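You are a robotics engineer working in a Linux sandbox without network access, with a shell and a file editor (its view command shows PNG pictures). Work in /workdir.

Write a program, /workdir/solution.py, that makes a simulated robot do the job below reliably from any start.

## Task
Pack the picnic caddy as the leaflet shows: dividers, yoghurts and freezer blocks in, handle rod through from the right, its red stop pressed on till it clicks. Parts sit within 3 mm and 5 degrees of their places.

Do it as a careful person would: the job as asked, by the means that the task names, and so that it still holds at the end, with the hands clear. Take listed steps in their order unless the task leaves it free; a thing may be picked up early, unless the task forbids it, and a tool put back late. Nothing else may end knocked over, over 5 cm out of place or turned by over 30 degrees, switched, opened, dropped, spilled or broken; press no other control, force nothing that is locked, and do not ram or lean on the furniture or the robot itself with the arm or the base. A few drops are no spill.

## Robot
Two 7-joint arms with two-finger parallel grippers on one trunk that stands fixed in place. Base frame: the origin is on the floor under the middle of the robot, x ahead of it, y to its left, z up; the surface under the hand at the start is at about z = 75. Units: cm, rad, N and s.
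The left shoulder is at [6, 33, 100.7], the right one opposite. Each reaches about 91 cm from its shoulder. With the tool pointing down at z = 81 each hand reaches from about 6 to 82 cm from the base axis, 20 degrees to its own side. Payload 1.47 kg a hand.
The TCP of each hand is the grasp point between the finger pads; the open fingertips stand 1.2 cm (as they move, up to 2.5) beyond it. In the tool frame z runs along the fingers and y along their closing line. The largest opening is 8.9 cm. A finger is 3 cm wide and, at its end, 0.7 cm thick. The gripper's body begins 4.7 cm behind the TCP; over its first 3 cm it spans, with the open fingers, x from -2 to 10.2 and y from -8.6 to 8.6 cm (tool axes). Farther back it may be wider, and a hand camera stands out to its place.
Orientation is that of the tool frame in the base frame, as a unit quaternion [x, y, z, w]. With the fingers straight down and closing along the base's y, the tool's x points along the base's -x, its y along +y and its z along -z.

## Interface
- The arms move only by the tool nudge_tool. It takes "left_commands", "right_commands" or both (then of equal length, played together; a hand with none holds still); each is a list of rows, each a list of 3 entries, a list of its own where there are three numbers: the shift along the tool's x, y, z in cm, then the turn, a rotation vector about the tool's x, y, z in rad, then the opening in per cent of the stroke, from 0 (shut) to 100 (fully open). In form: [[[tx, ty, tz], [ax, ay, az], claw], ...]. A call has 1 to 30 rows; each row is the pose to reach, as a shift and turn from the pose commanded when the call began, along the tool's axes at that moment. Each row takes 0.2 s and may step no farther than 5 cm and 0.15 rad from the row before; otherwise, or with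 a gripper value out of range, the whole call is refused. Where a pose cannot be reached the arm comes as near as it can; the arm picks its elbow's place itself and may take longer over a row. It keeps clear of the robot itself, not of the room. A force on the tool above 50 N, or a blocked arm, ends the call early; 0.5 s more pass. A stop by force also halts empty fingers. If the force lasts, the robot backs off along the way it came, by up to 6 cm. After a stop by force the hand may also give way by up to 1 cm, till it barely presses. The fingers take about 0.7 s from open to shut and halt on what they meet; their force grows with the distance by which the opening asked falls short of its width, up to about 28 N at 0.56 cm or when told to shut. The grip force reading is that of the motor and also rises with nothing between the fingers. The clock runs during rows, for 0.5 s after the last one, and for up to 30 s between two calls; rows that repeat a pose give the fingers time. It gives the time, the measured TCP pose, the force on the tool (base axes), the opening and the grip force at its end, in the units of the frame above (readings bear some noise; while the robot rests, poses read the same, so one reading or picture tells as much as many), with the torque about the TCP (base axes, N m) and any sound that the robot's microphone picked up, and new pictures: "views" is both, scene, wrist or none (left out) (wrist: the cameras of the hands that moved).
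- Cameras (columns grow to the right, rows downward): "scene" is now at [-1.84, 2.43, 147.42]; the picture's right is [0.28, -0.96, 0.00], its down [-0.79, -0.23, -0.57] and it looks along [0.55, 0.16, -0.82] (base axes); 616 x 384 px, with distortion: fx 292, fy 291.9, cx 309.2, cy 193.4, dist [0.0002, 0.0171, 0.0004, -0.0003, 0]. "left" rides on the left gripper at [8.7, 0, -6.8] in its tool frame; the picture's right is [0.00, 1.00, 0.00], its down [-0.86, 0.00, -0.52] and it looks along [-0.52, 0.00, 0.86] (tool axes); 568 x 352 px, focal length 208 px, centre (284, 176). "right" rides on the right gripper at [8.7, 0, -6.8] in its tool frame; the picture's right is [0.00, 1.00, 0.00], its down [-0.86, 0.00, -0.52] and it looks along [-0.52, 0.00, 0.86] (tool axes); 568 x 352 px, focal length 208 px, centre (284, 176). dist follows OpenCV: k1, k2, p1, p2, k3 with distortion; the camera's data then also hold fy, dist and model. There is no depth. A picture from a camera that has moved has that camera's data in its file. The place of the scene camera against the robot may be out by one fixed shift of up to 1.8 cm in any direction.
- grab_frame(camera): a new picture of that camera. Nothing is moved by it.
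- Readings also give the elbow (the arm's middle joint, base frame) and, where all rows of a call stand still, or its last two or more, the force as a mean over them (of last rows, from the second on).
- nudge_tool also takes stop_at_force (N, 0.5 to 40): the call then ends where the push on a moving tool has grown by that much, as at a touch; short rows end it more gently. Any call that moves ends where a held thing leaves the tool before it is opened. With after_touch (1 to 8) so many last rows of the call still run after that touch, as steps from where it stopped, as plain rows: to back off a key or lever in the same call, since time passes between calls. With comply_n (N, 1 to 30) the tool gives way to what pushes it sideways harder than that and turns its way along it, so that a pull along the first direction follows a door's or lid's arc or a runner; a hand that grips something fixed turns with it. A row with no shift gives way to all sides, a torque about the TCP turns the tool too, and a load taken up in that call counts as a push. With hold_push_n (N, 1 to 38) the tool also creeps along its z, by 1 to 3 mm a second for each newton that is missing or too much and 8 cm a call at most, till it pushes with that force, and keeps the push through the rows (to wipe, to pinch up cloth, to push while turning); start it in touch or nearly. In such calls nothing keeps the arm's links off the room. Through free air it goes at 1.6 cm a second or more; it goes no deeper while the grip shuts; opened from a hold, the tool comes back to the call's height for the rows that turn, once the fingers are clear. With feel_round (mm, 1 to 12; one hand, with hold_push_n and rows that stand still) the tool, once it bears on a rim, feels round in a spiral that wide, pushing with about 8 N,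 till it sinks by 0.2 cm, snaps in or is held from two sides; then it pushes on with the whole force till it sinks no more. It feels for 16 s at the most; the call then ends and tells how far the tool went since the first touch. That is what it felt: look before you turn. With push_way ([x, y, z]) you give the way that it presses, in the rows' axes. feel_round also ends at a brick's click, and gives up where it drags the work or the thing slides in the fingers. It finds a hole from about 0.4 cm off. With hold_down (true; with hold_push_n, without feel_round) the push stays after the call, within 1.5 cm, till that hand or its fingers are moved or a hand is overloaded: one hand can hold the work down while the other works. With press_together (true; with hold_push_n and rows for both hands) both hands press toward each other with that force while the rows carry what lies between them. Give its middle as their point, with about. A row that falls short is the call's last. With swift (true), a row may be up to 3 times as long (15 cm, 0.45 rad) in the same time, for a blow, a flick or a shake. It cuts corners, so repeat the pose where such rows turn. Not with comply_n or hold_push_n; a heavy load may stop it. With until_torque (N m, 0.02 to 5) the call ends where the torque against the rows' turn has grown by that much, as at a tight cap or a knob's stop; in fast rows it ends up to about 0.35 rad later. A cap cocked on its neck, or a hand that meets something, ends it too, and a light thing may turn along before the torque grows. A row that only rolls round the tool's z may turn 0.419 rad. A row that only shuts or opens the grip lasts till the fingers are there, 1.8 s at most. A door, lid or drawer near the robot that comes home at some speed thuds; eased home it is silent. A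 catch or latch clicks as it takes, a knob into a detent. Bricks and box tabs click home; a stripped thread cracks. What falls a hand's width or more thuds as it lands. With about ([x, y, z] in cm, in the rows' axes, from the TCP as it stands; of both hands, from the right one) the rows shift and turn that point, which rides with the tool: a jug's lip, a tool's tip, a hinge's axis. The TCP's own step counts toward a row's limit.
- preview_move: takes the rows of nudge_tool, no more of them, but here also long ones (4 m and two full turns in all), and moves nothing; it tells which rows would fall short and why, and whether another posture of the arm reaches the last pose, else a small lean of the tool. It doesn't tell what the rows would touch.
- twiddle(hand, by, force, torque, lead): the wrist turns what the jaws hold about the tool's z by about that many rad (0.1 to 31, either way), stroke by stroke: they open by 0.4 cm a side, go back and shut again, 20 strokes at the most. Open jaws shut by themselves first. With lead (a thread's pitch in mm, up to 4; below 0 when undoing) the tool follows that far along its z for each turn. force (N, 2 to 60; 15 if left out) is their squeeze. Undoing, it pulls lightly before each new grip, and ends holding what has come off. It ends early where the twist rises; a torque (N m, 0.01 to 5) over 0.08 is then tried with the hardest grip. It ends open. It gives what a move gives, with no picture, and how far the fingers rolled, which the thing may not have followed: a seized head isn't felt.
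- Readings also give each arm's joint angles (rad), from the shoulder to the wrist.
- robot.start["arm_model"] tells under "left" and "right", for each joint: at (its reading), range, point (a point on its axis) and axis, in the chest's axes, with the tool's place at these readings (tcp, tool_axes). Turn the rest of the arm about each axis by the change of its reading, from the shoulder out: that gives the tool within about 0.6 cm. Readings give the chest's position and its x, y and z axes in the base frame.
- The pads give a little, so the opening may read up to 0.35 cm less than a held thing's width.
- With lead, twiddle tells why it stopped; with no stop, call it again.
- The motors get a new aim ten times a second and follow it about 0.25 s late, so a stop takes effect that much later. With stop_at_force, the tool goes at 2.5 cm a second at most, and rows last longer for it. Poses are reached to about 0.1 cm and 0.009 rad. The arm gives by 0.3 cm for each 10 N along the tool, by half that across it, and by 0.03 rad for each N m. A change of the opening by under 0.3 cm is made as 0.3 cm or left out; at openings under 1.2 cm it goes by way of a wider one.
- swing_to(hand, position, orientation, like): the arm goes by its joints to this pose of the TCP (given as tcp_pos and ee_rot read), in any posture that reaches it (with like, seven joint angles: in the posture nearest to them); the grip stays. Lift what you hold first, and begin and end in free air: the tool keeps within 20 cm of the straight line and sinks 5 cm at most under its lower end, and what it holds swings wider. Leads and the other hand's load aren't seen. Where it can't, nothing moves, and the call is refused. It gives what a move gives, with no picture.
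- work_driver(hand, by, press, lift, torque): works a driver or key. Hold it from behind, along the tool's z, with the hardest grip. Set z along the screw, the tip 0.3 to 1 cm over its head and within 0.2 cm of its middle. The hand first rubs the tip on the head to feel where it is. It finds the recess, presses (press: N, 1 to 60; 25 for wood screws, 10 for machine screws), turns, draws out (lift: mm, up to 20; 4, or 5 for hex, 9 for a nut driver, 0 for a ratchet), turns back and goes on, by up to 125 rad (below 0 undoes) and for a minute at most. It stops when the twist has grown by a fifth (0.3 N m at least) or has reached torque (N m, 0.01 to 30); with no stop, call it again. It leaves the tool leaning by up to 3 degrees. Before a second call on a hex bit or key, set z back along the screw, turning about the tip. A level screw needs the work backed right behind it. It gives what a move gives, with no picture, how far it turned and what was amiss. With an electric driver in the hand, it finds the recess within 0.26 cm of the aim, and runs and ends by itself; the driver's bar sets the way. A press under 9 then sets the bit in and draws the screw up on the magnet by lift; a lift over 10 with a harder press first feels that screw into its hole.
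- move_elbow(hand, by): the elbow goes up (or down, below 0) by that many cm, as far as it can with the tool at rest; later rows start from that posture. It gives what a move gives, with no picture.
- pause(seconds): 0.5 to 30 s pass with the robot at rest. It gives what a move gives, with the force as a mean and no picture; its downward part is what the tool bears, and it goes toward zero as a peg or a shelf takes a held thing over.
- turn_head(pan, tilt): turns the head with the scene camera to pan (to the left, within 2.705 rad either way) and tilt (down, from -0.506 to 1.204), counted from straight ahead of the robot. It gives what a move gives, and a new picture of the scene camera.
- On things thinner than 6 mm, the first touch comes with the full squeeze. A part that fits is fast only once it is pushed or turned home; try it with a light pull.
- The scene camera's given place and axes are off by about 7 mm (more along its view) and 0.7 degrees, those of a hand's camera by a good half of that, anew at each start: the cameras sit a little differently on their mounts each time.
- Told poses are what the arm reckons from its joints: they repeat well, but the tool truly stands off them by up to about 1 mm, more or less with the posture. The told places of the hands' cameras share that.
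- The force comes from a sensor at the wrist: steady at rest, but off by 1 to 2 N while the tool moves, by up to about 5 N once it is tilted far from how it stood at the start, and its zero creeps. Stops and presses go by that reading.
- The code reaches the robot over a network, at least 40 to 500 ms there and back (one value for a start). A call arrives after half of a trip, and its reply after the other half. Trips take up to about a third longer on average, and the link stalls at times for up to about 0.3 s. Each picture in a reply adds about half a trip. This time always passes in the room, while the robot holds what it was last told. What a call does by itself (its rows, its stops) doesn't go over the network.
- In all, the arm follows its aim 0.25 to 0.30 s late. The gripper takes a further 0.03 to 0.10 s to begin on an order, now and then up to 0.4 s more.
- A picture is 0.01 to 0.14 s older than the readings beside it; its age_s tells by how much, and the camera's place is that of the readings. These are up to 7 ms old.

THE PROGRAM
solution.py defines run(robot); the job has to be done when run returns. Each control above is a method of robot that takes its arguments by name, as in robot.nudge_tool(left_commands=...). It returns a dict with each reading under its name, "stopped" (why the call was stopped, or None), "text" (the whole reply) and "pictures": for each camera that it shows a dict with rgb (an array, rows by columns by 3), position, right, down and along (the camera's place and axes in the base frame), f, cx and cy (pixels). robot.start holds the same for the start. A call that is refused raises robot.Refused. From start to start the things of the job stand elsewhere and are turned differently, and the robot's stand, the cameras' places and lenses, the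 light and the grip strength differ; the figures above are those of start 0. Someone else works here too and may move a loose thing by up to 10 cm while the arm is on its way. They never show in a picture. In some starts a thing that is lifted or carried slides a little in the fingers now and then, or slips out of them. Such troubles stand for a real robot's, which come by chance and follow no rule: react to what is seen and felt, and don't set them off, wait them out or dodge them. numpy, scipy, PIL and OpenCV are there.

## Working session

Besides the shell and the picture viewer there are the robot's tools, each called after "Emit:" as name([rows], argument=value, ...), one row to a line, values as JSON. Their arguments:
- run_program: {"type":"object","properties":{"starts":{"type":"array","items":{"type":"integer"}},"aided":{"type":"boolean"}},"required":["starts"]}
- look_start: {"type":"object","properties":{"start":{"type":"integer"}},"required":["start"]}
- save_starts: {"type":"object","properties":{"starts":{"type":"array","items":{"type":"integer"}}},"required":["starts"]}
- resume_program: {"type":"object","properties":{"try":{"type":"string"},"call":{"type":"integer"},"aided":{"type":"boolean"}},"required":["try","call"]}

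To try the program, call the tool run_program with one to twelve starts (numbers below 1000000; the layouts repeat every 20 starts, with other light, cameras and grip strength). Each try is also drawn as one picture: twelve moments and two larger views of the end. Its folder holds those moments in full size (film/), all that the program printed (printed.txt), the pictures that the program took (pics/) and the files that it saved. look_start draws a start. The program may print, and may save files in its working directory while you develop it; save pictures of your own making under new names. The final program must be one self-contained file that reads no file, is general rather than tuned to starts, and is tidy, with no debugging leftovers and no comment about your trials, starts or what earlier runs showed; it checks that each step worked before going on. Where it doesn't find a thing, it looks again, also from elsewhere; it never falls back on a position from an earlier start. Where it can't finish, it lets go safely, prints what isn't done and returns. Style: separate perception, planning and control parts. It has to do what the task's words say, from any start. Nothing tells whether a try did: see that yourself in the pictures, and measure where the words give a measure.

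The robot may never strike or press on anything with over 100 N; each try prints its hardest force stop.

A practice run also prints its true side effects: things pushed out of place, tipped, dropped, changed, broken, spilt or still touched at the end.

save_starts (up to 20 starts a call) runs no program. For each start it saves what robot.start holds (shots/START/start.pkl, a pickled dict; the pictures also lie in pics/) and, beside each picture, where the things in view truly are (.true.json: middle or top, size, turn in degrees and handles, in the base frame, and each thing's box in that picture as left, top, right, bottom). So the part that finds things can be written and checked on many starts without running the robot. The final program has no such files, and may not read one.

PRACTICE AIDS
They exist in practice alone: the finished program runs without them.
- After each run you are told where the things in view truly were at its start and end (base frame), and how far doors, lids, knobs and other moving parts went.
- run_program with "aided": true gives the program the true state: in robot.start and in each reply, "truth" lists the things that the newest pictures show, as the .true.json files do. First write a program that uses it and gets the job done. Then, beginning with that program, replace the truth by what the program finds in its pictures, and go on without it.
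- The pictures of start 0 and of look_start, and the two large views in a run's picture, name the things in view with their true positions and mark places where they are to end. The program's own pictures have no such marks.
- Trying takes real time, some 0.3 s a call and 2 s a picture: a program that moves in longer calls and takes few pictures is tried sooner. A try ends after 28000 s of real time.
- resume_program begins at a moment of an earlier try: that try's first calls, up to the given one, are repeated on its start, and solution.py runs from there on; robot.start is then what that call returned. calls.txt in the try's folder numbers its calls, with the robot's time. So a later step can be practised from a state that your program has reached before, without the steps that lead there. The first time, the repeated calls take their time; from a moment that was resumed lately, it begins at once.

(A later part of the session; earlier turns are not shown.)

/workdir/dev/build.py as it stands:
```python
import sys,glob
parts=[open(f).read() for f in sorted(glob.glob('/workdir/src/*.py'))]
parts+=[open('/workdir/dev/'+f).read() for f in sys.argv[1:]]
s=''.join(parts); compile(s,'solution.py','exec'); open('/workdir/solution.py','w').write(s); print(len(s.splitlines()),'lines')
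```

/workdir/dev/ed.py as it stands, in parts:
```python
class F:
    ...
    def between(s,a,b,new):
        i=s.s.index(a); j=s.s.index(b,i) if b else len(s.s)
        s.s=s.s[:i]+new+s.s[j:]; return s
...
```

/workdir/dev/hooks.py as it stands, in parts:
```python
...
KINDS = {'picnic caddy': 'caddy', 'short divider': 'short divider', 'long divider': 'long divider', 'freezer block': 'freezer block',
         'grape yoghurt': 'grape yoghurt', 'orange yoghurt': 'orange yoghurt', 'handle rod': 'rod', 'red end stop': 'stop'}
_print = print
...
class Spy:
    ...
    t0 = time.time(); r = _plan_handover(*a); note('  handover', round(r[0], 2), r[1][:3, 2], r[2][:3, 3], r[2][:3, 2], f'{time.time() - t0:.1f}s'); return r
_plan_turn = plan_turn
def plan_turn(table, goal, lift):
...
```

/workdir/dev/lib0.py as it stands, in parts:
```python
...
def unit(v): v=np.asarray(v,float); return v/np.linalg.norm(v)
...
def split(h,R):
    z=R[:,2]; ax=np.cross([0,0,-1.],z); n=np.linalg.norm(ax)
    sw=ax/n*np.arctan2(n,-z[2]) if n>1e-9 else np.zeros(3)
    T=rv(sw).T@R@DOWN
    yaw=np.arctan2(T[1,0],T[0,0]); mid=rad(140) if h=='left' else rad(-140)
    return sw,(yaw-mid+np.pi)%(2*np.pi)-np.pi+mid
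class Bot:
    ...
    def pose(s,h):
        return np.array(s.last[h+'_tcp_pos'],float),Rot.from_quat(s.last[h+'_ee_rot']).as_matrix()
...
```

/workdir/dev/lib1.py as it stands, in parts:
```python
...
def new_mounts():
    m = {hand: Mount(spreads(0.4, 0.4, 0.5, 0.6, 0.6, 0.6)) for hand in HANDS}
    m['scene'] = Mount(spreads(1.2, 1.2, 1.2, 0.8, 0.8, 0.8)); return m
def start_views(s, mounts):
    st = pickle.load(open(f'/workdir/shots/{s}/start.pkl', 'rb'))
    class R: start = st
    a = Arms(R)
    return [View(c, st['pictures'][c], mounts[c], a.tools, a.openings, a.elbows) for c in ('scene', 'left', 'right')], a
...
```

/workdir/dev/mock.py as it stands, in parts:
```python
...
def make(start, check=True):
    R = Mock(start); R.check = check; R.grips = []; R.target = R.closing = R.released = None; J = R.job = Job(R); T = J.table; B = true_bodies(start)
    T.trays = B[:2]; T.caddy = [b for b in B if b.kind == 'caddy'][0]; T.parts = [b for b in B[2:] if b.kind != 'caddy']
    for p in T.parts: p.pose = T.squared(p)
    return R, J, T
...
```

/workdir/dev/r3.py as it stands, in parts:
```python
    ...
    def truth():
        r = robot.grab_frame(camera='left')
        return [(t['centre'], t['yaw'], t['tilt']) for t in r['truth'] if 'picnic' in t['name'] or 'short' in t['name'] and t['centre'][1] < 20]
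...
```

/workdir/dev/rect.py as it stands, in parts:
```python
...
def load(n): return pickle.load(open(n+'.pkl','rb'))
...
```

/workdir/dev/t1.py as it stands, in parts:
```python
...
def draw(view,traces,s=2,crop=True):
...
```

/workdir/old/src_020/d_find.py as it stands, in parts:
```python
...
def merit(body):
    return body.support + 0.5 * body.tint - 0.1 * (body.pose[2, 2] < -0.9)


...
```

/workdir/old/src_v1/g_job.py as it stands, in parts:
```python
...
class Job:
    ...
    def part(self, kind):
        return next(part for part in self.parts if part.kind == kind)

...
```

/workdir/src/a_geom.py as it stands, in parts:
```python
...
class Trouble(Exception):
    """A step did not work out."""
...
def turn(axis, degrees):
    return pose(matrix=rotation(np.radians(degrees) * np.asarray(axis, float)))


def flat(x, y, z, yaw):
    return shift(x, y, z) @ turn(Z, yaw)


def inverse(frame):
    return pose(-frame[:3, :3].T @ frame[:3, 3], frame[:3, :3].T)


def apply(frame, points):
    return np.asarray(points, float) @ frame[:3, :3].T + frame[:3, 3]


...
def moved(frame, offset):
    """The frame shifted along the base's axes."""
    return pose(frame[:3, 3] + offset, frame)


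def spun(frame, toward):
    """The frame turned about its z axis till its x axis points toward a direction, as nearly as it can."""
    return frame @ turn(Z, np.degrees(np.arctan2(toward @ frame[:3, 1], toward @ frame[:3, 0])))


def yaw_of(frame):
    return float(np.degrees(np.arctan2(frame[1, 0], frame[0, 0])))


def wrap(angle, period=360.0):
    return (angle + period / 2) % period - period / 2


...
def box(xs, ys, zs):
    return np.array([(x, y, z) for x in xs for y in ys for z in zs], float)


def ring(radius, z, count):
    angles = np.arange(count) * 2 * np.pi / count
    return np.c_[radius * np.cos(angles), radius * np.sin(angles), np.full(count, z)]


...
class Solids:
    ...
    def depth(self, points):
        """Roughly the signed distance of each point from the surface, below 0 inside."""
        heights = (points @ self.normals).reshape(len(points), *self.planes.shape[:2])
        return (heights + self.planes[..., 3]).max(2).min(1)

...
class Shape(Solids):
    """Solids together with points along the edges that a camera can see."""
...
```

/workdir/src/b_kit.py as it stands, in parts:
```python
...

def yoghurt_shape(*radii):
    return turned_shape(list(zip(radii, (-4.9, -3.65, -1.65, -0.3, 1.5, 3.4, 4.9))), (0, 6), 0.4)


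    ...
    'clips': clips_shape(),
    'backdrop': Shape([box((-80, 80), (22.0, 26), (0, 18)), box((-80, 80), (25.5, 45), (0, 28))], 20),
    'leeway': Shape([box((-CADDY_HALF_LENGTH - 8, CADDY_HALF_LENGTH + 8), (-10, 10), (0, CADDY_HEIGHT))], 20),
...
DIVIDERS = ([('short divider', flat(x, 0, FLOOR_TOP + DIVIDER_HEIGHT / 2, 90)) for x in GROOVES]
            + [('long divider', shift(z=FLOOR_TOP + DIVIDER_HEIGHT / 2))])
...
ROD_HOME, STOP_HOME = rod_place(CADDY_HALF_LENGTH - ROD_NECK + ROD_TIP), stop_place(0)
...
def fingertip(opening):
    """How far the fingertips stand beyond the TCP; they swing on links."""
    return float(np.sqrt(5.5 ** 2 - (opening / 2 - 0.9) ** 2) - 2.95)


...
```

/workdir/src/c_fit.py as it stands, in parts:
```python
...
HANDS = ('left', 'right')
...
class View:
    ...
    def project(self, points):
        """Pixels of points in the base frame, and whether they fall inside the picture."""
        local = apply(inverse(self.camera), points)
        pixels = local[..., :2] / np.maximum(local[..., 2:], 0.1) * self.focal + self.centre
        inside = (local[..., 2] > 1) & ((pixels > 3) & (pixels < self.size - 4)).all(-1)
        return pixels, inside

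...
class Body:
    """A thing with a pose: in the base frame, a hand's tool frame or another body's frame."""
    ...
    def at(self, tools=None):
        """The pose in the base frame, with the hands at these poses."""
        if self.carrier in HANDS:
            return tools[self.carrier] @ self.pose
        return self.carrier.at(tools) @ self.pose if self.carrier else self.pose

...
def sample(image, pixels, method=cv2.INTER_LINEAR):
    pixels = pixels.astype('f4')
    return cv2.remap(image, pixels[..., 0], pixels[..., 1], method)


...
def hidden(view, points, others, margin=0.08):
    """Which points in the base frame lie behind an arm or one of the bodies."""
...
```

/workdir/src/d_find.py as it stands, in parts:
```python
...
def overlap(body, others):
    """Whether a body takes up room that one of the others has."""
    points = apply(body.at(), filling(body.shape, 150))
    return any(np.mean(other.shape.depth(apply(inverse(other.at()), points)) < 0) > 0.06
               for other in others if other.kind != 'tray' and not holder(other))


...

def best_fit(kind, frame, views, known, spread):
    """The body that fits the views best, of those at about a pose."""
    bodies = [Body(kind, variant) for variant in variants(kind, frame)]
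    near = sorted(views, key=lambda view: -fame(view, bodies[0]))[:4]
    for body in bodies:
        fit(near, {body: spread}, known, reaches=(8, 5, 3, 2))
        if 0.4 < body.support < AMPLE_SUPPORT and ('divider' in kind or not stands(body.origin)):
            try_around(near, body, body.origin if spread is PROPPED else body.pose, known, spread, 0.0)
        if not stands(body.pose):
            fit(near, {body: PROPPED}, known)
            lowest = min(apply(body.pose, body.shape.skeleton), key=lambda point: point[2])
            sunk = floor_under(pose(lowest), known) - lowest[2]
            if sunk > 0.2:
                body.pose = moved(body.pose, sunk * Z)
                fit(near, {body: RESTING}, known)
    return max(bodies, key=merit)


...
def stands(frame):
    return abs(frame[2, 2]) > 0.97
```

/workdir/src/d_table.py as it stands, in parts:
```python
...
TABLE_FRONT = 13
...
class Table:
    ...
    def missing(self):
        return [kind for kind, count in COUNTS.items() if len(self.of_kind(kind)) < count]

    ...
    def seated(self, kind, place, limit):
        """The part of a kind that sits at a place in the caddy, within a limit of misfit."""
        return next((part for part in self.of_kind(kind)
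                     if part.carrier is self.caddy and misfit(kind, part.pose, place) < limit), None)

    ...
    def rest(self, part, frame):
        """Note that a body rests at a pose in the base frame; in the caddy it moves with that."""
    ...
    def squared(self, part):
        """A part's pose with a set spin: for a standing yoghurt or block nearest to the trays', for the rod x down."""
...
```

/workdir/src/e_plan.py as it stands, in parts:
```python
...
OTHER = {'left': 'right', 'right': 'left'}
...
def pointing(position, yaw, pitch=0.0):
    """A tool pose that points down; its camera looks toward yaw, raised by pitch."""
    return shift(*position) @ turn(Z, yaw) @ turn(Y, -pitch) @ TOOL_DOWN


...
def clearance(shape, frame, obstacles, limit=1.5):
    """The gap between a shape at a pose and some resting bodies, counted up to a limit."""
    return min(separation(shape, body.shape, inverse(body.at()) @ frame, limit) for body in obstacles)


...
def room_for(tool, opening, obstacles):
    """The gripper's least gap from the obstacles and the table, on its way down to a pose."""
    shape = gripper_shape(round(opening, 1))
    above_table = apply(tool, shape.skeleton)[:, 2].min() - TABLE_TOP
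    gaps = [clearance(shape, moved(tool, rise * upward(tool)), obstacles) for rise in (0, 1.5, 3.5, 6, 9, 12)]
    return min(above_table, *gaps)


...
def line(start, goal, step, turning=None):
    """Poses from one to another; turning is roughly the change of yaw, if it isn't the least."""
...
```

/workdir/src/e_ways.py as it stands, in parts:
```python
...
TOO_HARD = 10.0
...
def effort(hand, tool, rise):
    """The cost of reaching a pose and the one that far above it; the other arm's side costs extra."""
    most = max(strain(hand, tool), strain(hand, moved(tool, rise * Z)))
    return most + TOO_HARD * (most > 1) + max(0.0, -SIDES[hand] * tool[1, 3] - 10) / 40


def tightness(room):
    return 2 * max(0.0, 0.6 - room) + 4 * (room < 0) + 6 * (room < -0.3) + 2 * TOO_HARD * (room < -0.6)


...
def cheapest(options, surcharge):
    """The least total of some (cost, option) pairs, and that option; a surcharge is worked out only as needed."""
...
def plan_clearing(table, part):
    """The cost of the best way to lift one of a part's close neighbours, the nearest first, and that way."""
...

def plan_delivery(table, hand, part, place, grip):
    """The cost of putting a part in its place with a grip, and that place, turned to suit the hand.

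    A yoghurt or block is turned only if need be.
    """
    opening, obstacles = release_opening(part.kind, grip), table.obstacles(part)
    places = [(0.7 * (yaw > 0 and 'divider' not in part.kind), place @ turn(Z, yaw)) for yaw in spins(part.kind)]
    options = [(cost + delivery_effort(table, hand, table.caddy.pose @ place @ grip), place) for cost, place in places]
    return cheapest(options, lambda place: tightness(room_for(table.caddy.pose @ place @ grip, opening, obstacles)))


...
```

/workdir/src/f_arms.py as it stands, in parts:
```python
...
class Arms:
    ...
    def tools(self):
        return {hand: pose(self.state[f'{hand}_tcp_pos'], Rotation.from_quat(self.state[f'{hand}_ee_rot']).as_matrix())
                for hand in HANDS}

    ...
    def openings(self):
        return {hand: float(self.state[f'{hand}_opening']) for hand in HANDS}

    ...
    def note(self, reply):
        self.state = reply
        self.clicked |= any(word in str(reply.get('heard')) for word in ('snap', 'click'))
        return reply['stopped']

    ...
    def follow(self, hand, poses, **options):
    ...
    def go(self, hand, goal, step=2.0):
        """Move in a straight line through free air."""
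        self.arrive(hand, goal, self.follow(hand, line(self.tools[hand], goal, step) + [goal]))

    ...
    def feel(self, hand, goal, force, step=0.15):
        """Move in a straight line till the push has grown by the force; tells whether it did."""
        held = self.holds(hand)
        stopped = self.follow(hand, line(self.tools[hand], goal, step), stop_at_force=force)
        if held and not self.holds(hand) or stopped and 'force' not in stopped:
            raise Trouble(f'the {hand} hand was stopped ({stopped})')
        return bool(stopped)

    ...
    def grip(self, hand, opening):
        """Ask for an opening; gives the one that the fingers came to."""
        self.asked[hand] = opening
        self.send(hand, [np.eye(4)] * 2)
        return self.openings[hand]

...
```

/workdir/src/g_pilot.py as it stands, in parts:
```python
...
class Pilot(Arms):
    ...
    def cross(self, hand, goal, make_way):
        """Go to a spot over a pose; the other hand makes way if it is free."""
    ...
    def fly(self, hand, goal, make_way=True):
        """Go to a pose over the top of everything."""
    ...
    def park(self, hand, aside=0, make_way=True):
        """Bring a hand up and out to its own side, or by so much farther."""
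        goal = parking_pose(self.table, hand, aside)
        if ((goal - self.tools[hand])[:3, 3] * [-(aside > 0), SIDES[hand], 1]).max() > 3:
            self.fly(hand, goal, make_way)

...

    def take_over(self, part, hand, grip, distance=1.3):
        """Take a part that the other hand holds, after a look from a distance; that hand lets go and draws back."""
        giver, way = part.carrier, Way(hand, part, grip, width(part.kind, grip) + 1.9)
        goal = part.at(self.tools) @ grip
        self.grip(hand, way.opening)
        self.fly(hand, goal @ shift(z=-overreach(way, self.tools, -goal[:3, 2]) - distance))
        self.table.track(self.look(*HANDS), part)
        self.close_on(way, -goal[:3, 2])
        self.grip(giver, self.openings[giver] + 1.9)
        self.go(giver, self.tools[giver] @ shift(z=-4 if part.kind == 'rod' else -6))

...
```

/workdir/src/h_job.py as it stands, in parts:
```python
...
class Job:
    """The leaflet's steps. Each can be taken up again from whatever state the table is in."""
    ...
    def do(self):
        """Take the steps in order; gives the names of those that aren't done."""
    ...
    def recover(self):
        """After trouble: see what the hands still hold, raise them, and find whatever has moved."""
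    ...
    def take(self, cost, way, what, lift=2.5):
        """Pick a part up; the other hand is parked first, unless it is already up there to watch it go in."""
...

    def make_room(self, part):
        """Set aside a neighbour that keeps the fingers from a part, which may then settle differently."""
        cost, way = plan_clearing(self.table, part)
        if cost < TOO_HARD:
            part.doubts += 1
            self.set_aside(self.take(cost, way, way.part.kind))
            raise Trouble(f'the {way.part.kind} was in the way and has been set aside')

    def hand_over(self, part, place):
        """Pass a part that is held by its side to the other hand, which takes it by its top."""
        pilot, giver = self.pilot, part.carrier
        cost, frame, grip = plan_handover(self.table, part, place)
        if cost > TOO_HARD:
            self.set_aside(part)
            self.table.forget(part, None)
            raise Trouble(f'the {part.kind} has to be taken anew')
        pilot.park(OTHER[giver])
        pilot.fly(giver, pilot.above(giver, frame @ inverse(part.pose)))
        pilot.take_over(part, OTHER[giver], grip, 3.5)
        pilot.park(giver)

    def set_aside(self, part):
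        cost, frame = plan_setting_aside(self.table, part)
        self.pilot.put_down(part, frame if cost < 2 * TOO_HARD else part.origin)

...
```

```bash
cd /workdir && cat > dev/t_truth.py <<'E'

def run(robot):
    """Go on with the job from a resumed state: trays and mounts from a logged run, upright parts from the truth."""
    global SPY
    SPY = Spy(robot)
    import pickle, glob
    cfg = eval(open('/workdir/dev/truth.cfg').read())
    J = Job(SPY); T = J.table
    seen = {}
    for c in ('scene', 'left', 'right'):
        for t in SPY.grab_frame(camera=c).get('truth') or []: seen[t['name'], tuple(np.round(t['centre']))] = t
    tray = [t for t in seen.values() if 'right caddy tray' in t['name'] or 'picnic caddy' in t['name']]
    def state(c): return [pickle.load(open(f, 'rb')) for f in sorted(glob.glob(f"/workdir/runs/{c['run']}/v*.pkl"))]
    cfg, logs = min(((c, state(c)) for c in cfg), key=lambda p: sum(np.linalg.norm(p[1][-1]['bodies'][1 if 'tray' in t['name'] else 2][1][:2, 3] - t['centre'][:2]) for t in tray))
    for m in logs: T.mounts[m['cam']].error, T.mounts[m['cam']].gains = m['error'], m['gains']
    T.trays = [Body('tray', b[1]) for b in logs[-1]['bodies'][:2]]; T.known = True
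    c = [t for t in seen.values() if 'picnic caddy' in t['name']][0]
    T.caddy = Body('caddy', flat(*c['centre'][:2], 75, -90 + wrap(c['yaw'] + 90, 180))); T.caddy.support = 1
    for t in seen.values():
        k = [v for n, v in KINDS.items() if n in t['name'] and v != 'caddy']
        if not k: continue
        f = flat(*t['centre'], t['yaw'])
        if k[0] == 'rod':
            f = T.caddy.pose @ ROD_HOME if t['centre'][2] > 85 else spun(pose(t['centre'], T.trays[0].pose @ turn(Y, 90)), -Z)
        elif t['tilt'] > 5: continue
        p = Body(k[0], f)
        if not overlap(p, T.parts): T.parts.append(p); T.rest(p, T.squared(p))
    for kind, place in DIVIDERS[:cfg.get('dividers', 4)]:
        if not T.seated(kind, place, 1): T.parts.append(Body(kind, place, T.caddy))
    note('missing', T.missing())
    for h in HANDS:
        if J.pilot.openings[h] < 2: J.pilot.grip(h, 2.5)
    if 'clue' in cfg: T.clues.append(np.array(cfg['clue'], float))
    J.recover()
    steps = J.steps()[cfg['step']]; J.steps = lambda: list(steps)
    _print(J.do()[:2])
E
cat > dev/truth.cfg <<'E'
[dict(run='051_start1017', step=slice(6,15)), dict(run='051_start1014', step=slice(16,None))]
E
cat runs/050_start1017/printed.txt | head -8; sed -n 228,250p runs/050_start1017/calls.txt | tr '\n' ';'
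```

```text
put in the grape yoghurt: the right hand fell short by 0.8 cm (stopped in row 12 (right hand): the held thing left the tool; the commanded pose is now the measured one)
put in the grape yoghurt: there is no way to take the grape yoghurt
put in the grape yoghurt: there is no way to take the grape yoghurt
put in the grape yoghurt: there is no way to take the grape yoghurt
put in the grape yoghurt: there is no way to take the grape yoghurt
put in the grape yoghurt: there is no way to take the grape yoghurt
put in the grape yoghurt: there is no way to take the grape yoghurt
put in the grape yoghurt: there is no way to take the grape yoghurt
228 443.4 s grab_frame;229 449.6 s nudge_tool;230 453.9 s nudge_tool;231 456.1 s nudge_tool;232 456.2 s grab_frame;233 460.5 s nudge_tool;234 460.6 s grab_frame;235 464.9 s nudge_tool;236 465.0 s grab_frame;237 468.9 s nudge_tool;238 468.9 s grab_frame;239 481.2 s nudge_tool;240 483.6 s nudge_tool;241 484.8 s move_elbow;242 486.1 s nudge_tool;243 489.5 s nudge_tool;244 489.6 s grab_frame;245 490.7 s nudge_tool;246 493.1 s nudge_tool;247 494.5 s nudge_tool;248 496.1 s nudge_tool;249 500.0 s nudge_tool;250 503.1 s nudge_tool;
```

View /workdir/runs/050_start1017/film.png

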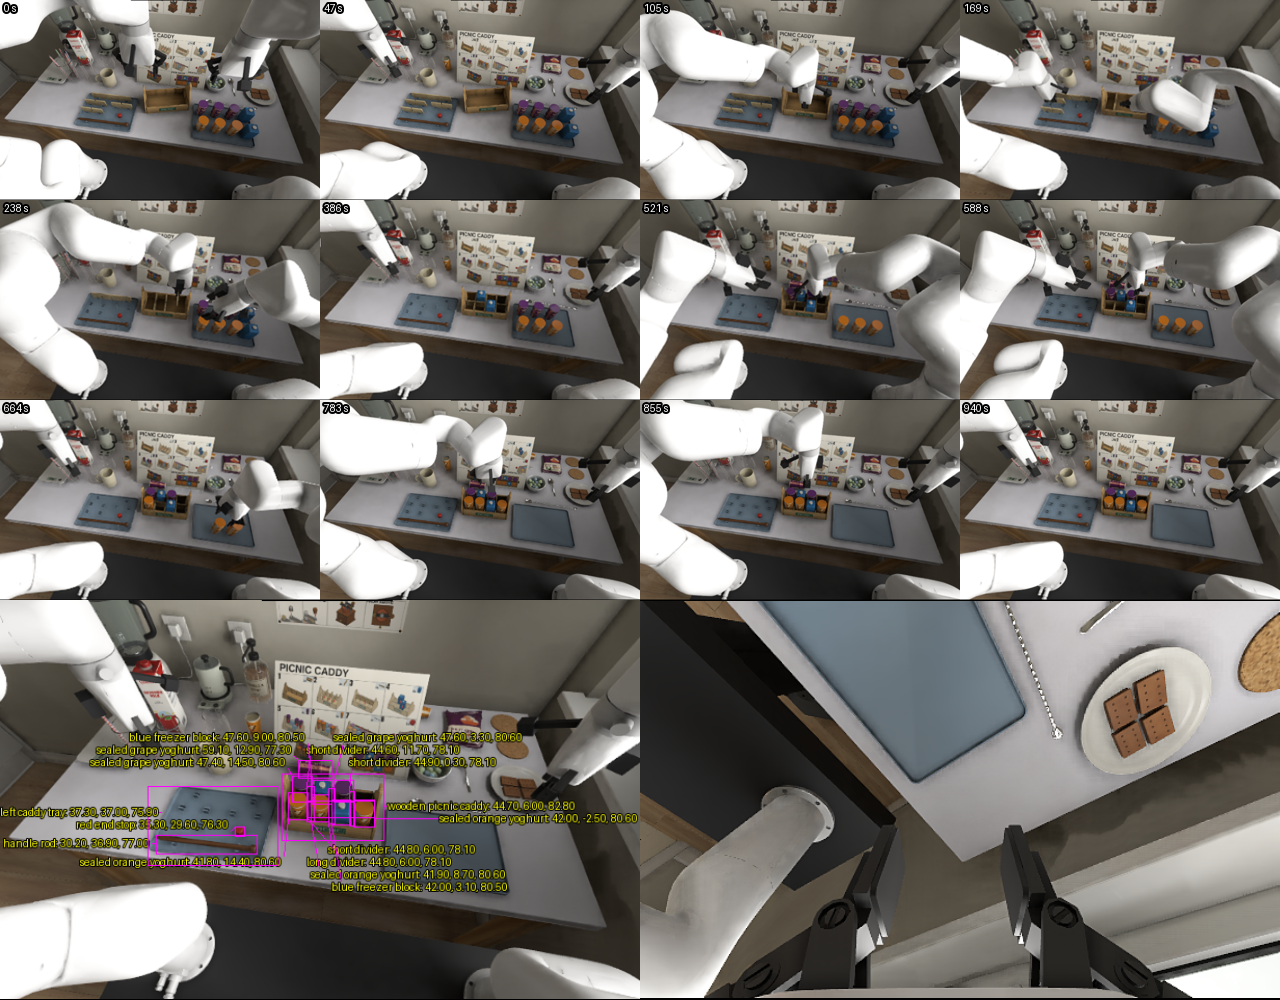

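```bash
cd /workdir && export OMP_NUM_THREADS=1 OPENBLAS_NUM_THREADS=1; cat > /tmp/a.py <<'E'
exec(open('/workdir/dev/mock.py').read().split("if __name__")[0])
ims=[]
for s in range(20):
    R,J,T=make(s); v=start_views(s,new_mounts())[0][0]
    xs,ys=np.arange(-30,30,.2),np.arange(42,20,-.2)
    g=np.stack(np.meshgrid(xs,ys,[26.5]),-1)[:,:,0]
    px,_=v.project(apply(T.frame,g)); im=sample(v.rgb,px)[...,::-1].copy()
    for y in (25,30,35): cv2.line(im,(0,int((42-y)/.2)),(20,int((42-y)/.2)),(0,0,255)); cv2.line(im,(280,int((42-y)/.2)),(300,int((42-y)/.2)),(0,0,255))
    ims.append(im)
cv2.imwrite('/tmp/m.png',np.vstack([np.hstack(ims[i:i+4]) for i in range(0,20,4)]))
E
python /tmp/a.py
```

```text
(no output)
```

View /tmp/m.png

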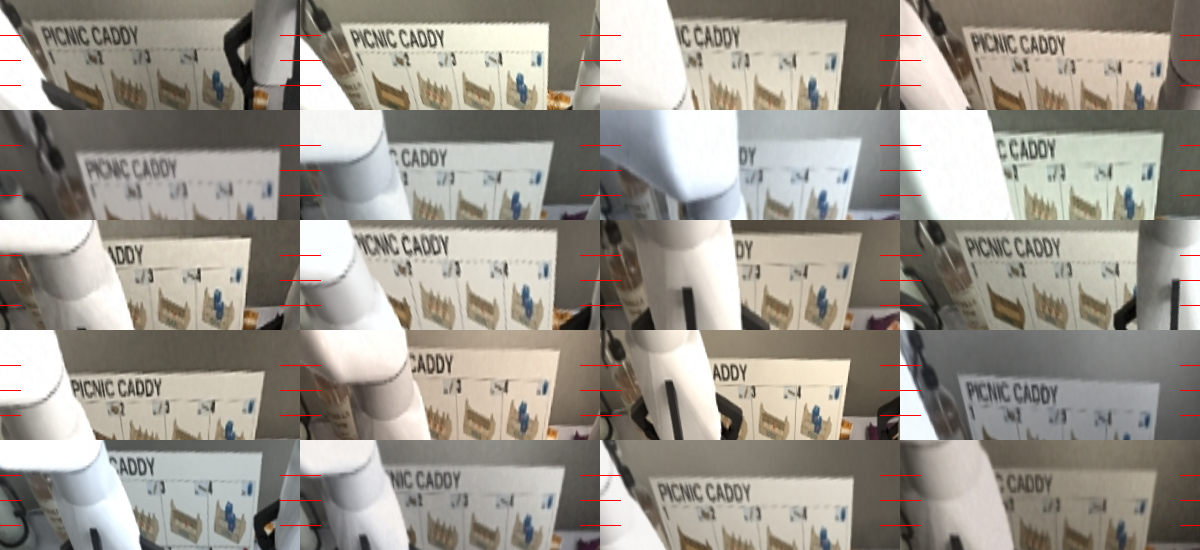

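```bash
cd /workdir && python - <<'E'
import sys; sys.path.insert(0,'dev'); from ed import F
with F('src/b_kit.py') as f:
    f.sub('''def yoghurt_shape(''','''def backdrop_shape():
    """The room kept for the leaflet, which leans back, and for whatever stands beside it."""
    slabs = [[(x, y, z) for x in (-18, 18) for z in (low, low + 7) for y in (22 + 0.42 * z, 45)]
             for low in range(0, 28, 7)]
    sides = [box((18 * s, 80 * s), (y, 45), (0, z)) for s in (-1, 1) for y, z in ((22, 18), (25.5, 28))]
    return Shape(slabs + sides, 20)


def yoghurt_shape(''')
    f.sub("Shape([box((-80, 80), (22.0, 26), (0, 18)), box((-80, 80), (25.5, 45), (0, 28))], 20),","backdrop_shape(),")
with F('src/e_ways.py') as f:
    f.sub('''def plan_delivery(''','''def plan_drawing(table, part):
    """The cost of the best way to draw a part into the open by its top: the hand, its pose there and its stroke.

    What is round and lies rolls half as far as the fingers go, and soon gets out from under them.
    """
    frame, obstacles, options = part.at(), table.obstacles(part), []
    plumb = frame[:3, 3] + np.outer(np.arange(0, 6, 0.1), Z)
    top = plumb[part.shape.depth(apply(inverse(frame), plumb)) < 0.3][-1] + (fingertip(0) - 0.3) * Z
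    rolling = np.cross(Z, frame[:3, 2]) * bool(part.shape.profile)
    for yaw, length in product(yaw_of(table.caddy.pose) + np.arange(0, 360, 45), (3, 5, 9, 14, 20)):
        stroke = length * turn(Z, yaw)[:3, 0]
        path = [moved(frame, share * (stroke - rolling * (stroke @ rolling) / 2)) for share in np.linspace(0, 1, 6)]
        gaps = [clearance(part.shape, moved(spot, 0.3 * Z), obstacles, 0) for spot in path]
        before, after = (clearance(part.shape, spot, obstacles[2:], 5) for spot in (path[0], path[-1]))
        inboard = (inverse(table.frame) @ path[-1])[1, 3] > 5 - TABLE_FRONT
        if abs(stroke @ rolling) < 5.5 and min(gaps) > gaps[0] - 0.3 and after > before + 0.5 and inboard:
            for hand, facing in product(HANDS, (0, 180)):
                tool = pointing(top - 0.2 * abs(stroke @ rolling) * unit(stroke), yaw + facing)
                options.append((5 - after + length / 5 + effort(hand, tool, 12), (hand, tool, stroke)))
    return cheapest(options, lambda option: max(tightness(room_for(moved(option[1], share * option[2]), 0, obstacles))
                                                for share in (0, 0.5, 1)))


def plan_delivery(''')
with F('src/g_pilot.py') as f:
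    f.sub('''    def take_over(''','''    def draw(self, hand, touch, stroke):
        """Set the shut fingers lightly on whatever is at a pose, and draw it along."""
        self.park(OTHER[hand])
        self.grip(hand, 0)
        self.fly(hand, moved(touch, 2 * Z))
        if self.feel(hand, moved(touch, -1.2 * Z), 3, 0.1):
            self.follow(hand, line(self.tools[hand], moved(self.tools[hand], stroke), 0.4), hold_push_n=4,
                        stop_at_force=14)
        self.go(hand, moved(self.tools[hand], 3 * Z), 0.5)

    def take_over(''')
with F('src/h_job.py') as f:
    f.between('    def make_room(','    def hand_over(','''    def make_room(self, part):
        """Give the fingers room round a part: set a neighbour aside, or draw the part into the open."""
        (clearing, way), (drawing, stroke) = plan_clearing(self.table, part), plan_drawing(self.table, part)
        if min(clearing, drawing) < TOO_HARD:
            part.doubts += 1
            if clearing < TOO_HARD:
                self.set_aside(self.take(clearing, way, way.part.kind))
            else:
                self.pilot.draw(*stroke)
            raise Trouble(f'room had to be made round the {part.kind}')

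''')
with F('dev/hooks.py') as f:
    f.sub('_plan_turn = plan_turn','''_plan_drawing = plan_drawing
def plan_drawing(table, part):
    t0 = time.time(); r = _plan_drawing(table, part); note('  drawing', part.kind, round(r[0], 2), *([r[1][0], r[1][1][:3, 3], r[1][2]] if r[1] else []), f'{time.time() - t0:.1f}s'); return r
_plan_turn = plan_turn''')
E
cat > dev/truth.cfg <<'E'
[dict(run='051_start1017', step=slice(8,11)), dict(run='051_start1014', step=slice(16,None))]
E
python dev/build.py hooks.py t_truth.py; awk '$2>930' runs/050_start1017/calls.txt
```

```text
2765 lines
430 932.3 s grab_frame
431 932.4 s grab_frame
432 932.5 s grab_frame
433 937.5 s nudge_tool
434 939.6 s nudge_tool
```

Emit:
resume_program(try="050_start1017", call=434, aided=true)

```text
start 1017: the program ran to its end; ended at 1264 s after 122 calls; force stops 0; side effects: none; picture: runs/054_start1017/film.png
truly, at the start (base frame, cm): wooden picnic caddy middle [48.2, 6.0, 82.8], turned -76.0 degrees; short divider middle [40.4, 44.5, 77.8], turned -89.0 degrees; short divider middle [40.7, 29.7, 77.8], turned -89.0 degrees; short divider middle [35.4, 44.4, 77.8], turned -89.0 degrees; long divider middle [45.4, 37.2, 77.8], turned -89.0 degrees; handle rod middle [30.2, 36.9, 77.0], turned -73.0 degrees; sealed grape yoghurt middle [43.8, -13.2, 80.3], turned -90.0 degrees; sealed grape yoghurt middle [43.8, -20.8, 80.3], turned -90.0 degrees; sealed grape yoghurt middle [43.8, -28.4, 80.3], turned -90.0 degrees; blue freezer block middle [43.7, -36.0, 80.2], turned -90.0 degrees; sealed orange yoghurt middle [34.6, -13.1, 80.3], turned -90.0 degrees; sealed orange yoghurt middle [34.6, -20.7, 80.3], turned -90.0 degrees; sealed orange yoghurt middle [34.6, -28.3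, 80.3], turned -90.0 degrees; blue freezer block middle [34.5, -35.9, 80.2], turned -90.0 degrees; red end stop middle [35.3, 29.6, 76.3], turned -89.0 degrees; right caddy tray middle [39.2, -24.6, 75.6], turned -90.0 degrees
truly, at the end (base frame, cm): wooden picnic caddy middle [44.7, 6.0, 82.8], turned -89.0 degrees; short divider middle [44.8, 6.0, 78.1], turned 1.0 degrees; short divider middle [44.6, 11.7, 78.1], turned 1.0 degrees; short divider middle [44.9, 0.3, 78.1], turned 1.0 degrees; long divider middle [44.8, 6.0, 78.1], turned -89.0 degrees; handle rod middle [30.2, 36.9, 77.0], turned -158.0 degrees; sealed grape yoghurt middle [47.4, 14.5, 80.6], turned -89.0 degrees; sealed grape yoghurt middle [47.7, -2.4, 80.6], turned -21.0 degrees; sealed grape yoghurt middle [47.6, 3.3, 80.6], turned -90.0 degrees; blue freezer block middle [47.2, 9.0, 80.5], turned -89.0 degrees; sealed orange yoghurt middle [41.8, 14.4, 80.6], turned -91.0 degrees; sealed orange yoghurt middle [41.9, 8.7, 80.6], turned -89.0 degrees; sealed orange yoghurt middle [42.0, -2.5, 80.6], turned -89.0 degrees; blue freezer block middle [42.0, 3.1, 80.5], turned -87.0 degrees; red end stop middle [35.3, 29.6, 76.3], turned -89.0 degrees; left caddy tray middle [37.3, 37.0, 75.9], turned -89.0 degrees
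[19] put in the grape yoghurt: the grape yoghurt is not where it was
[37] put in the grape yoghurt: room had to be made round the grape yoghurt
[55] put in the grape yoghurt: the fingers met something on their way to the grape yoghurt
['seat the rod', 'seat the stop']
```

```bash
cd /workdir && cut -c1-210 runs/054_start1017/notes.txt | head -70
```

```text
3 0 missing ['grape yoghurt']
3 0 RECOVER
6 0   see s+l+r | caddy s1.00 d0.15/0.2 err[-0.14  0.02  0.06] tilt 0
6 0   see s+l+r | rod s0.99 d0.28/0.2 err[-0.24 -0.15  0.01] tilt 90 | stop s0.99 d0.20/0.0 err[-0.18 -0.1  -0.  ] tilt 0
15 960   see l+l+l+l | caddy s0.95 d0.09/0.1 err[-0.07  0.06  0.08] tilt 0
15 960   see l+l+l+l | stop s0.98 d0.20/0.0 err[-0.21  0.1  -0.01] tilt 0
15 960 STEP put in the grape yoghurt
15 960 STEP put in the grape yoghurt
15 960 STEP put in the grape yoghurt
15 960   plan grape yoghurt 2.86 left [58.26 12.65 79.3 ] tool z [ 0.04 -0.04 -1.  ] grip [-1.17 -0.98 -2.91] yaw -102 open 5.48 4.1s
15 960   plan grape yoghurt 2.86 left [58.26 12.65 79.3 ] tool z [ 0.04 -0.04 -1.  ] grip [-1.17 -0.98 -2.91] yaw -102 open 5.48 4.1s
19 978   see l | grape yoghurt s0.48 d0.00/0.0 err[-0.84 -0.25  2.  ] tilt 88
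19 978 PRINT put in the grape yoghurt: the grape yoghurt is not where it was
19 978 RECOVER
23 980   see s+l+r | caddy s0.99 d0.02/0.1 err[-0.09  0.05  0.09] tilt 0
23 980 FORGET grape yoghurt [58.26 12.65 79.3 ]
23 980   see s+l+r
31 996   see l+l+l+l | caddy s0.97 d0.03/0.0 err[-0.08  0.03  0.11] tilt 0
31 996   see l+l+l+l | stop s1.00 d0.11/0.0 err[-0.31  0.06 -0.01] tilt 0
31 996   plan grape yoghurt 36.37 left [59.02 12.84 77.24] tool z [ 0.34  0.04 -0.94] grip [-1.58  0.58 -0.8 ] yaw 91 open 5.48 11.9s
31 996   plan grape yoghurt 36.37 left [59.02 12.84 77.24] tool z [ 0.34  0.04 -0.94] grip [-1.58  0.58 -0.8 ] yaw 91 open 5.48 12.0s
31 996   drawing grape yoghurt 5.81 left [59.62 12.86 81.81] [-3.   -0.06  0.  ] 0.6s
35 1028   feel left 3 True short [ 0.04 -0.03  1.21] [ 0.  -0.2 -0.4]
37 1032 PRINT put in the grape yoghurt: room had to be made round the grape yoghurt
37 1032 RECOVER
41 1034   see s+l+r | caddy s0.99 d0.03/0.1 err[-0.06  0.02  0.12] tilt 0
41 1034 FORGET grape yoghurt [59.02 12.84 77.24]
41 1034   see s+l+r
49 1050   see l+l+l+l | caddy s0.98 d0.02/0.1 err[-0.07  0.02  0.13] tilt 0
49 1050   see l+l+l+l | stop s0.99 d0.05/0.0 err[-0.29  0.01 -0.01] tilt 0
49 1050   rest grape yoghurt  [57.06 12.84 77.31] [-0.03  1.    0.09] 0.75
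49 1050   plan grape yoghurt 7.76 left [57.06 12.84 77.31] tool z [ 0.11  0.1  -0.99] grip [-0.83 -0.3  -0.8 ] yaw -89 open 5.08 10.1s
49 1050   plan grape yoghurt 7.76 left [57.06 12.84 77.31] tool z [ 0.11  0.1  -0.99] grip [-0.83 -0.3  -0.8 ] yaw -89 open 5.08 10.2s
53 1076   see l | grape yoghurt s0.88 d0.08/0.5 err[-0.07 -0.05 -0.  ] tilt 88
55 1080   feel left 7 True short [-0.2  -0.03  2.6 ] [ 0.2  0.  -0.5]
55 1080 PRINT put in the grape yoghurt: the fingers met something on their way to the grape yoghurt
55 1080 RECOVER
59 1082   see s+l+r | caddy s1.00 d0.03/0.1 err[-0.1   0.04  0.13] tilt 0
59 1082 FORGET grape yoghurt [57.13 12.85 77.3 ]
59 1082   see s+l+r
67 1098   see l+l+l+l | caddy s0.95 d0.01/0.1 err[-0.09  0.03  0.13] tilt 0
67 1098   see l+l+l+l | stop s0.99 d0.07/0.0 err[-0.34  0.06 -0.01] tilt 0
67 1098   rest grape yoghurt  [57.05 12.85 77.28] [-0.03  1.    0.08] 0.8
67 1098   plan grape yoghurt 3.87 left [57.05 12.85 77.28] tool z [ 0.06  0.08 -0.99] grip [-1.66  0.29 -2.2 ] yaw -88 open 5.08 8.0s
67 1098   plan grape yoghurt 3.87 left [57.05 12.85 77.28] tool z [ 0.06  0.08 -0.99] grip [-1.66  0.29 -2.2 ] yaw -88 open 5.08 8.0s
73 1130   see l | grape yoghurt s0.71 d0.06/0.2 err[-0.1  -0.07 -0.04] tilt 88
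75 1134   feel left 7 True short [ 0.03 -0.03  1.08] [ 0.   0.  -0.5]
75 1134 PRINT put in the grape yoghurt: the fingers met something on their way to the grape yoghurt
75 1134 RECOVER
79 1136   see s+l+r | caddy s0.99 d0.04/0.1 err[-0.06  0.05  0.13] tilt 0
79 1136 FORGET grape yoghurt [57.1  12.83 77.26]
79 1136   see s+l+r
87 1152   see l+l+l+l | caddy s0.97 d0.03/0.1 err[-0.08  0.03  0.13] tilt 0
87 1152   see l+l+l+l | stop s0.97 d0.02/0.0 err[-0.33  0.06 -0.02] tilt 0
87 1152   rest grape yoghurt  [57.05 12.83 77.29] [-0.03  1.    0.08] 0.75
87 1152   plan grape yoghurt 7.86 left [57.05 12.83 77.29] tool z [-0.    0.08 -1.  ] grip [-1.68  0.    1.  ] yaw -88 open 5.48 11.3s
87 1152   plan grape yoghurt 7.86 left [57.05 12.83 77.29] tool z [-0.    0.08 -1.  ] grip [-1.68  0.    1.  ] yaw -88 open 5.48 11.3s
93 1186   see l | grape yoghurt s0.83 d0.09/0.2 err[-0.06 -0.04 -0.02] tilt 88
95 1190   feel left 7 False short [-0.02 -0.04  0.05] [ 0.  -0.1 -0.7]
96 1191   grip left grape yoghurt asked 4.15 got 4.4 6.5
97 1192   handover 2.58 [ 0.   -0.71  0.71] [ 0.52 -0.3   5.88] [ 0.  0. -1.] 13.4s
105 1225   see l+r | grape yoghurt@l s0.87 d0.88/16.0 err[ 0.01  0.05 -0.08] tilt 29
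107 1230   feel right 7 False short [-0.1  -0.07 -0.02] [-0.3  0.5  0.5]
108 1231   grip right grape yoghurt asked 4.15 got 4.44 8.1
114 1245   see r | caddy s1.00 d0.09/0.1 err[0.   0.03 0.12] tilt 0 | grape yoghurt@r s0.93 d0.23/1.1 err[-0.2  -0.22 -0.09] tilt 1
117 1254   feel right 5 False short [ 0.05  0.01 -0.07] [-0.4  0.  -0.8]
118 1257   feel right 4 True short [0.   0.1  0.81] [0.  0.1 0.6]
118 1257   foot gr r 0.091 -0.024 tcp 0.086 -0.044
118 1257   rest grape yoghurt in caddy [8.52 2.84 5.6 ] [-0.  0.  1.] 0.93
121 1260   see r | caddy s0.95 d0.01/0.1 err[0.01 0.02 0.13] tilt 0 | grape yoghurt s0.95 d0.15/0.0 err[-0.02  0.11  0.1 ] tilt 0
```

```bash
cd /workdir && python - <<'E'
import sys; sys.path.insert(0,'dev'); from ed import F
with F('src/e_ways.py') as f:
    f.between('def plan_drawing(','def plan_delivery(','''def confinement(shape, frame, obstacles):
    """How closely a shape at a pose is hemmed in; 1 for each body that it touches."""
    return sum((1 - clearance(shape, frame, [body], 6) / 6) ** 2 for body in obstacles if body.kind != 'tray')


def plan_drawing(table, part):
    """The cost of the best way to draw a fallen part into the open by its top: a hand, its pose and its stroke.

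    What is round rolls half as far as the fingers go, and soon gets out from under them.
    """
    frame, obstacles, options = part.at(), table.obstacles(part), []
    if part.carrier or stands(frame) and part.kind != 'stop':
        return np.inf, None
    plumb = frame[:3, 3] + np.outer(np.arange(0, 6, 0.1), Z)
    top = plumb[part.shape.depth(apply(inverse(frame), plumb)) < 0.1][-1] + fingertip(0) * Z
    rolling = np.cross(Z, frame[:3, 2]) * bool(part.shape.profile)
    for yaw, length in product(yaw_of(table.caddy.pose) + np.arange(0, 360, 45), (3, 5, 9, 14, 20)):
        stroke = length * turn(Z, yaw)[:3, 0]
        path = [moved(frame, share * (stroke - rolling * (stroke @ rolling) / 2)) for share in np.linspace(0, 1, 6)]
        gaps = [clearance(part.shape, moved(spot, 0.3 * Z), obstacles, 0) for spot in path]
        before, after = (confinement(part.shape, spot, obstacles) for spot in (path[0], path[-1]))
        inboard = (inverse(table.frame) @ path[-1])[1, 3] > 5 - TABLE_FRONT
        if abs(stroke @ rolling) < 5.5 and min(gaps) > gaps[0] - 0.15 and after < 0.8 * before and inboard:
            for hand, facing in product(HANDS, (0, 180)):
                tool = pointing(top - 0.2 * abs(stroke @ rolling) * unit(stroke), yaw + facing)
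                options.append((4 * after / before + length / 10 + effort(hand, tool, 12), (hand, tool, stroke)))
    return cheapest(options, lambda option: max(tightness(room_for(moved(option[1], share * option[2]), 0, obstacles))
                                                for share in (0, 0.5, 1)))


''')
with F('src/d_find.py') as f:
    f.sub('''def best_fit(''','''def hollowness(views, body, known):
    """For the stop, how plainly the views show the dark hole in its open end; below 0 if it isn't there."""
    if body.kind != 'stop':
        return 0.0
    points = apply(body.pose, np.vstack([ring(radius, body.shape.low[2], 8) for radius in (0.2, 0.8)]))
    total, weight = 0.0, 0.2
    for view in views:
        pixels, inside = view.project(points)
        if inside.all() and not hidden(view, points, known).any():
            middle, rim = sample(view.colours[..., 0], pixels.reshape(2, 8, 2)).mean(1)
            facing = max(0.0, unit((body.pose - view.camera)[:3, 3]) @ body.pose[:3, 2] - 0.2)
            total, weight = total + facing * np.clip(0.9 - middle / (rim + 1), -0.2, 0.2), weight + facing
    return float(total / weight)


def best_fit(''')
    f.sub("    return max(bodies, key=merit)\n","    return max(bodies, key=lambda body: merit(body) + 2 * hollowness(views, body, known))\n")
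with F('dev/hooks.py') as f:
    f.sub('_plan_turn = plan_turn','''_hollowness = hollowness
def hollowness(views, body, known):
    r = _hollowness(views, body, known)
    if body.kind == 'stop' and body.support > 0.55: note('  hollow', round(r, 3), body.pose[:3, 3], body.pose[:3, 2], round(merit(body), 2))
    return r
_plan_turn = plan_turn''')
E
cat > dev/truth.cfg <<'E'
[dict(run='051_start1017', step=slice(8,11)), dict(run='051_start1014', step=slice(0,0))]
E
python dev/build.py hooks.py t_truth.py
```

```text
2792 lines
```

Emit:
resume_program(try="050_start1014", call=503, aided=true)

```text
start 1014: the program ran to its end; ended at 1083 s after 29 calls; force stops 0; side effects: none; picture: runs/055_start1014/film.png
truly, at the start (base frame, cm): wooden picnic caddy middle [39.8, 7.1, 82.8], turned -90.0 degrees; short divider middle [35.8, 44.9, 77.8], turned -87.0 degrees; short divider middle [36.4, 30.1, 77.8], turned -87.0 degrees; short divider middle [30.8, 44.7, 77.8], turned -87.0 degrees; long divider middle [40.9, 37.7, 77.8], turned -87.0 degrees; handle rod middle [25.7, 37.1, 77.0], turned -72.0 degrees; sealed grape yoghurt middle [38.2, -12.7, 80.3], turned -92.0 degrees; sealed grape yoghurt middle [38.0, -20.3, 80.3], turned -92.0 degrees; sealed grape yoghurt middle [37.7, -27.9, 80.3], turned -92.0 degrees; blue freezer block middle [37.5, -35.5, 80.2], turned -92.0 degrees; sealed orange yoghurt middle [29.0, -12.4, 80.3], turned -92.0 degrees; sealed orange yoghurt middle [28.8, -20.0, 80.3], turned -92.0 degrees; sealed orange yoghurt middle [28.5, -27.6, 80.3], turned -92.0 degrees; blue freezer block middle [28.3, -35.2, 80.2], turned -92.0 degrees; red end stop middle [31.1, 29.9, 76.3], turned -87.0 degrees;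 right caddy tray middle [33.2, -23.9, 75.6], turned -92.0 degrees
truly, at the end (base frame, cm): wooden picnic caddy middle [39.9, 7.5, 82.8], turned -90.0 degrees; short divider middle [39.9, 13.2, 78.1], turned 0.0 degrees; short divider middle [39.9, 7.5, 78.1], turned -180.0 degrees; short divider middle [39.9, 1.8, 78.1], turned 0.0 degrees; long divider middle [39.9, 7.4, 78.1], turned -90.0 degrees; handle rod middle [39.9, 7.3, 88.9], turned 180.0 degrees; sealed grape yoghurt middle [42.8, 16.0, 80.6], turned -90.0 degrees; sealed grape yoghurt middle [42.7, 4.6, 80.6], turned -84.0 degrees; sealed grape yoghurt middle [42.8, -1.0, 80.6], turned -90.0 degrees; blue freezer block middle [42.7, 10.3, 80.5], turned -90.0 degrees; sealed orange yoghurt middle [37.1, 16.0, 80.6], turned -89.0 degrees; sealed orange yoghurt middle [37.2, 10.3, 80.6], turned -90.0 degrees; sealed orange yoghurt middle [37.1, -1.0, 80.6], turned -86.0 degrees; blue freezer block middle [37.1, 4.7, 80.5], turned -89.0 degrees; red end stop middle [36.3, 21.3, 75.9], turned 31.0 degrees; mug middle [52.0, 44.5, 79.7], turned 110.0 degrees
['seat the stop']
```

```bash
cd /workdir && cut -c1-210 runs/055_start1014/notes.txt | head -40
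```

```text
3 0 missing ['stop']
5 1025 RECOVER
8 1025   see s+l+r | caddy s0.92 d0.12/0.2 err[ 0.1  -0.07  0.08] tilt 0
8 1025   see s+l+r | rod s0.88 d0.16/0.2 err[ 0.05 -0.05  0.18] tilt 90
18 1050   see l+l+l+l | caddy s0.96 d0.15/0.1 err[0.03 0.06 0.08] tilt 0
18 1050   see l+l+l+l | rod s0.93 d0.05/0.1 err[0.01 0.03 0.15] tilt 90
27 1070   see l+l+l+l | caddy s0.92 d0.14/0.1 err[-0.   -0.07  0.05] tilt 0
27 1070   see l+l+l+l | rod s0.83 d0.29/1.3 err[-0.3   0.04  0.11] tilt 90
27 1070   hollow 0.0 [36.28 21.4  75.9 ] [-0.  0.  1.] 1.08
27 1070   hollow 0.18 [36.33 21.38 75.89] [ 0.  0. -1.] 1.18
27 1070   hollow -0.034 [36.26 21.42 76.23] [-0.92  0.36 -0.15] 0.98
27 1070   hollow 0.025 [36.34 21.44 76.21] [ 0.92 -0.4   0.05] 1.06
27 1070   hollow 0.0 [36.26 21.33 75.76] [-0.02  0.02  1.  ] 1.02
27 1070   hollow 0.18 [36.31 21.31 75.76] [ 0.02 -0.03 -1.  ] 1.19
27 1070   hollow -0.061 [36.29 21.26 76.12] [-0.93 -0.31 -0.19] 1.08
27 1070   hollow 0.0 [36.47 21.59 76.28] [ 0.98 -0.1   0.15] 1.08
27 1070   hollow 0.0 [36.32 21.35 76.14] [-0.1  -0.19  0.98] 1.21
27 1070   hollow 0.168 [36.35 21.42 76.01] [ 0.13  0.32 -0.94] 1.08
```

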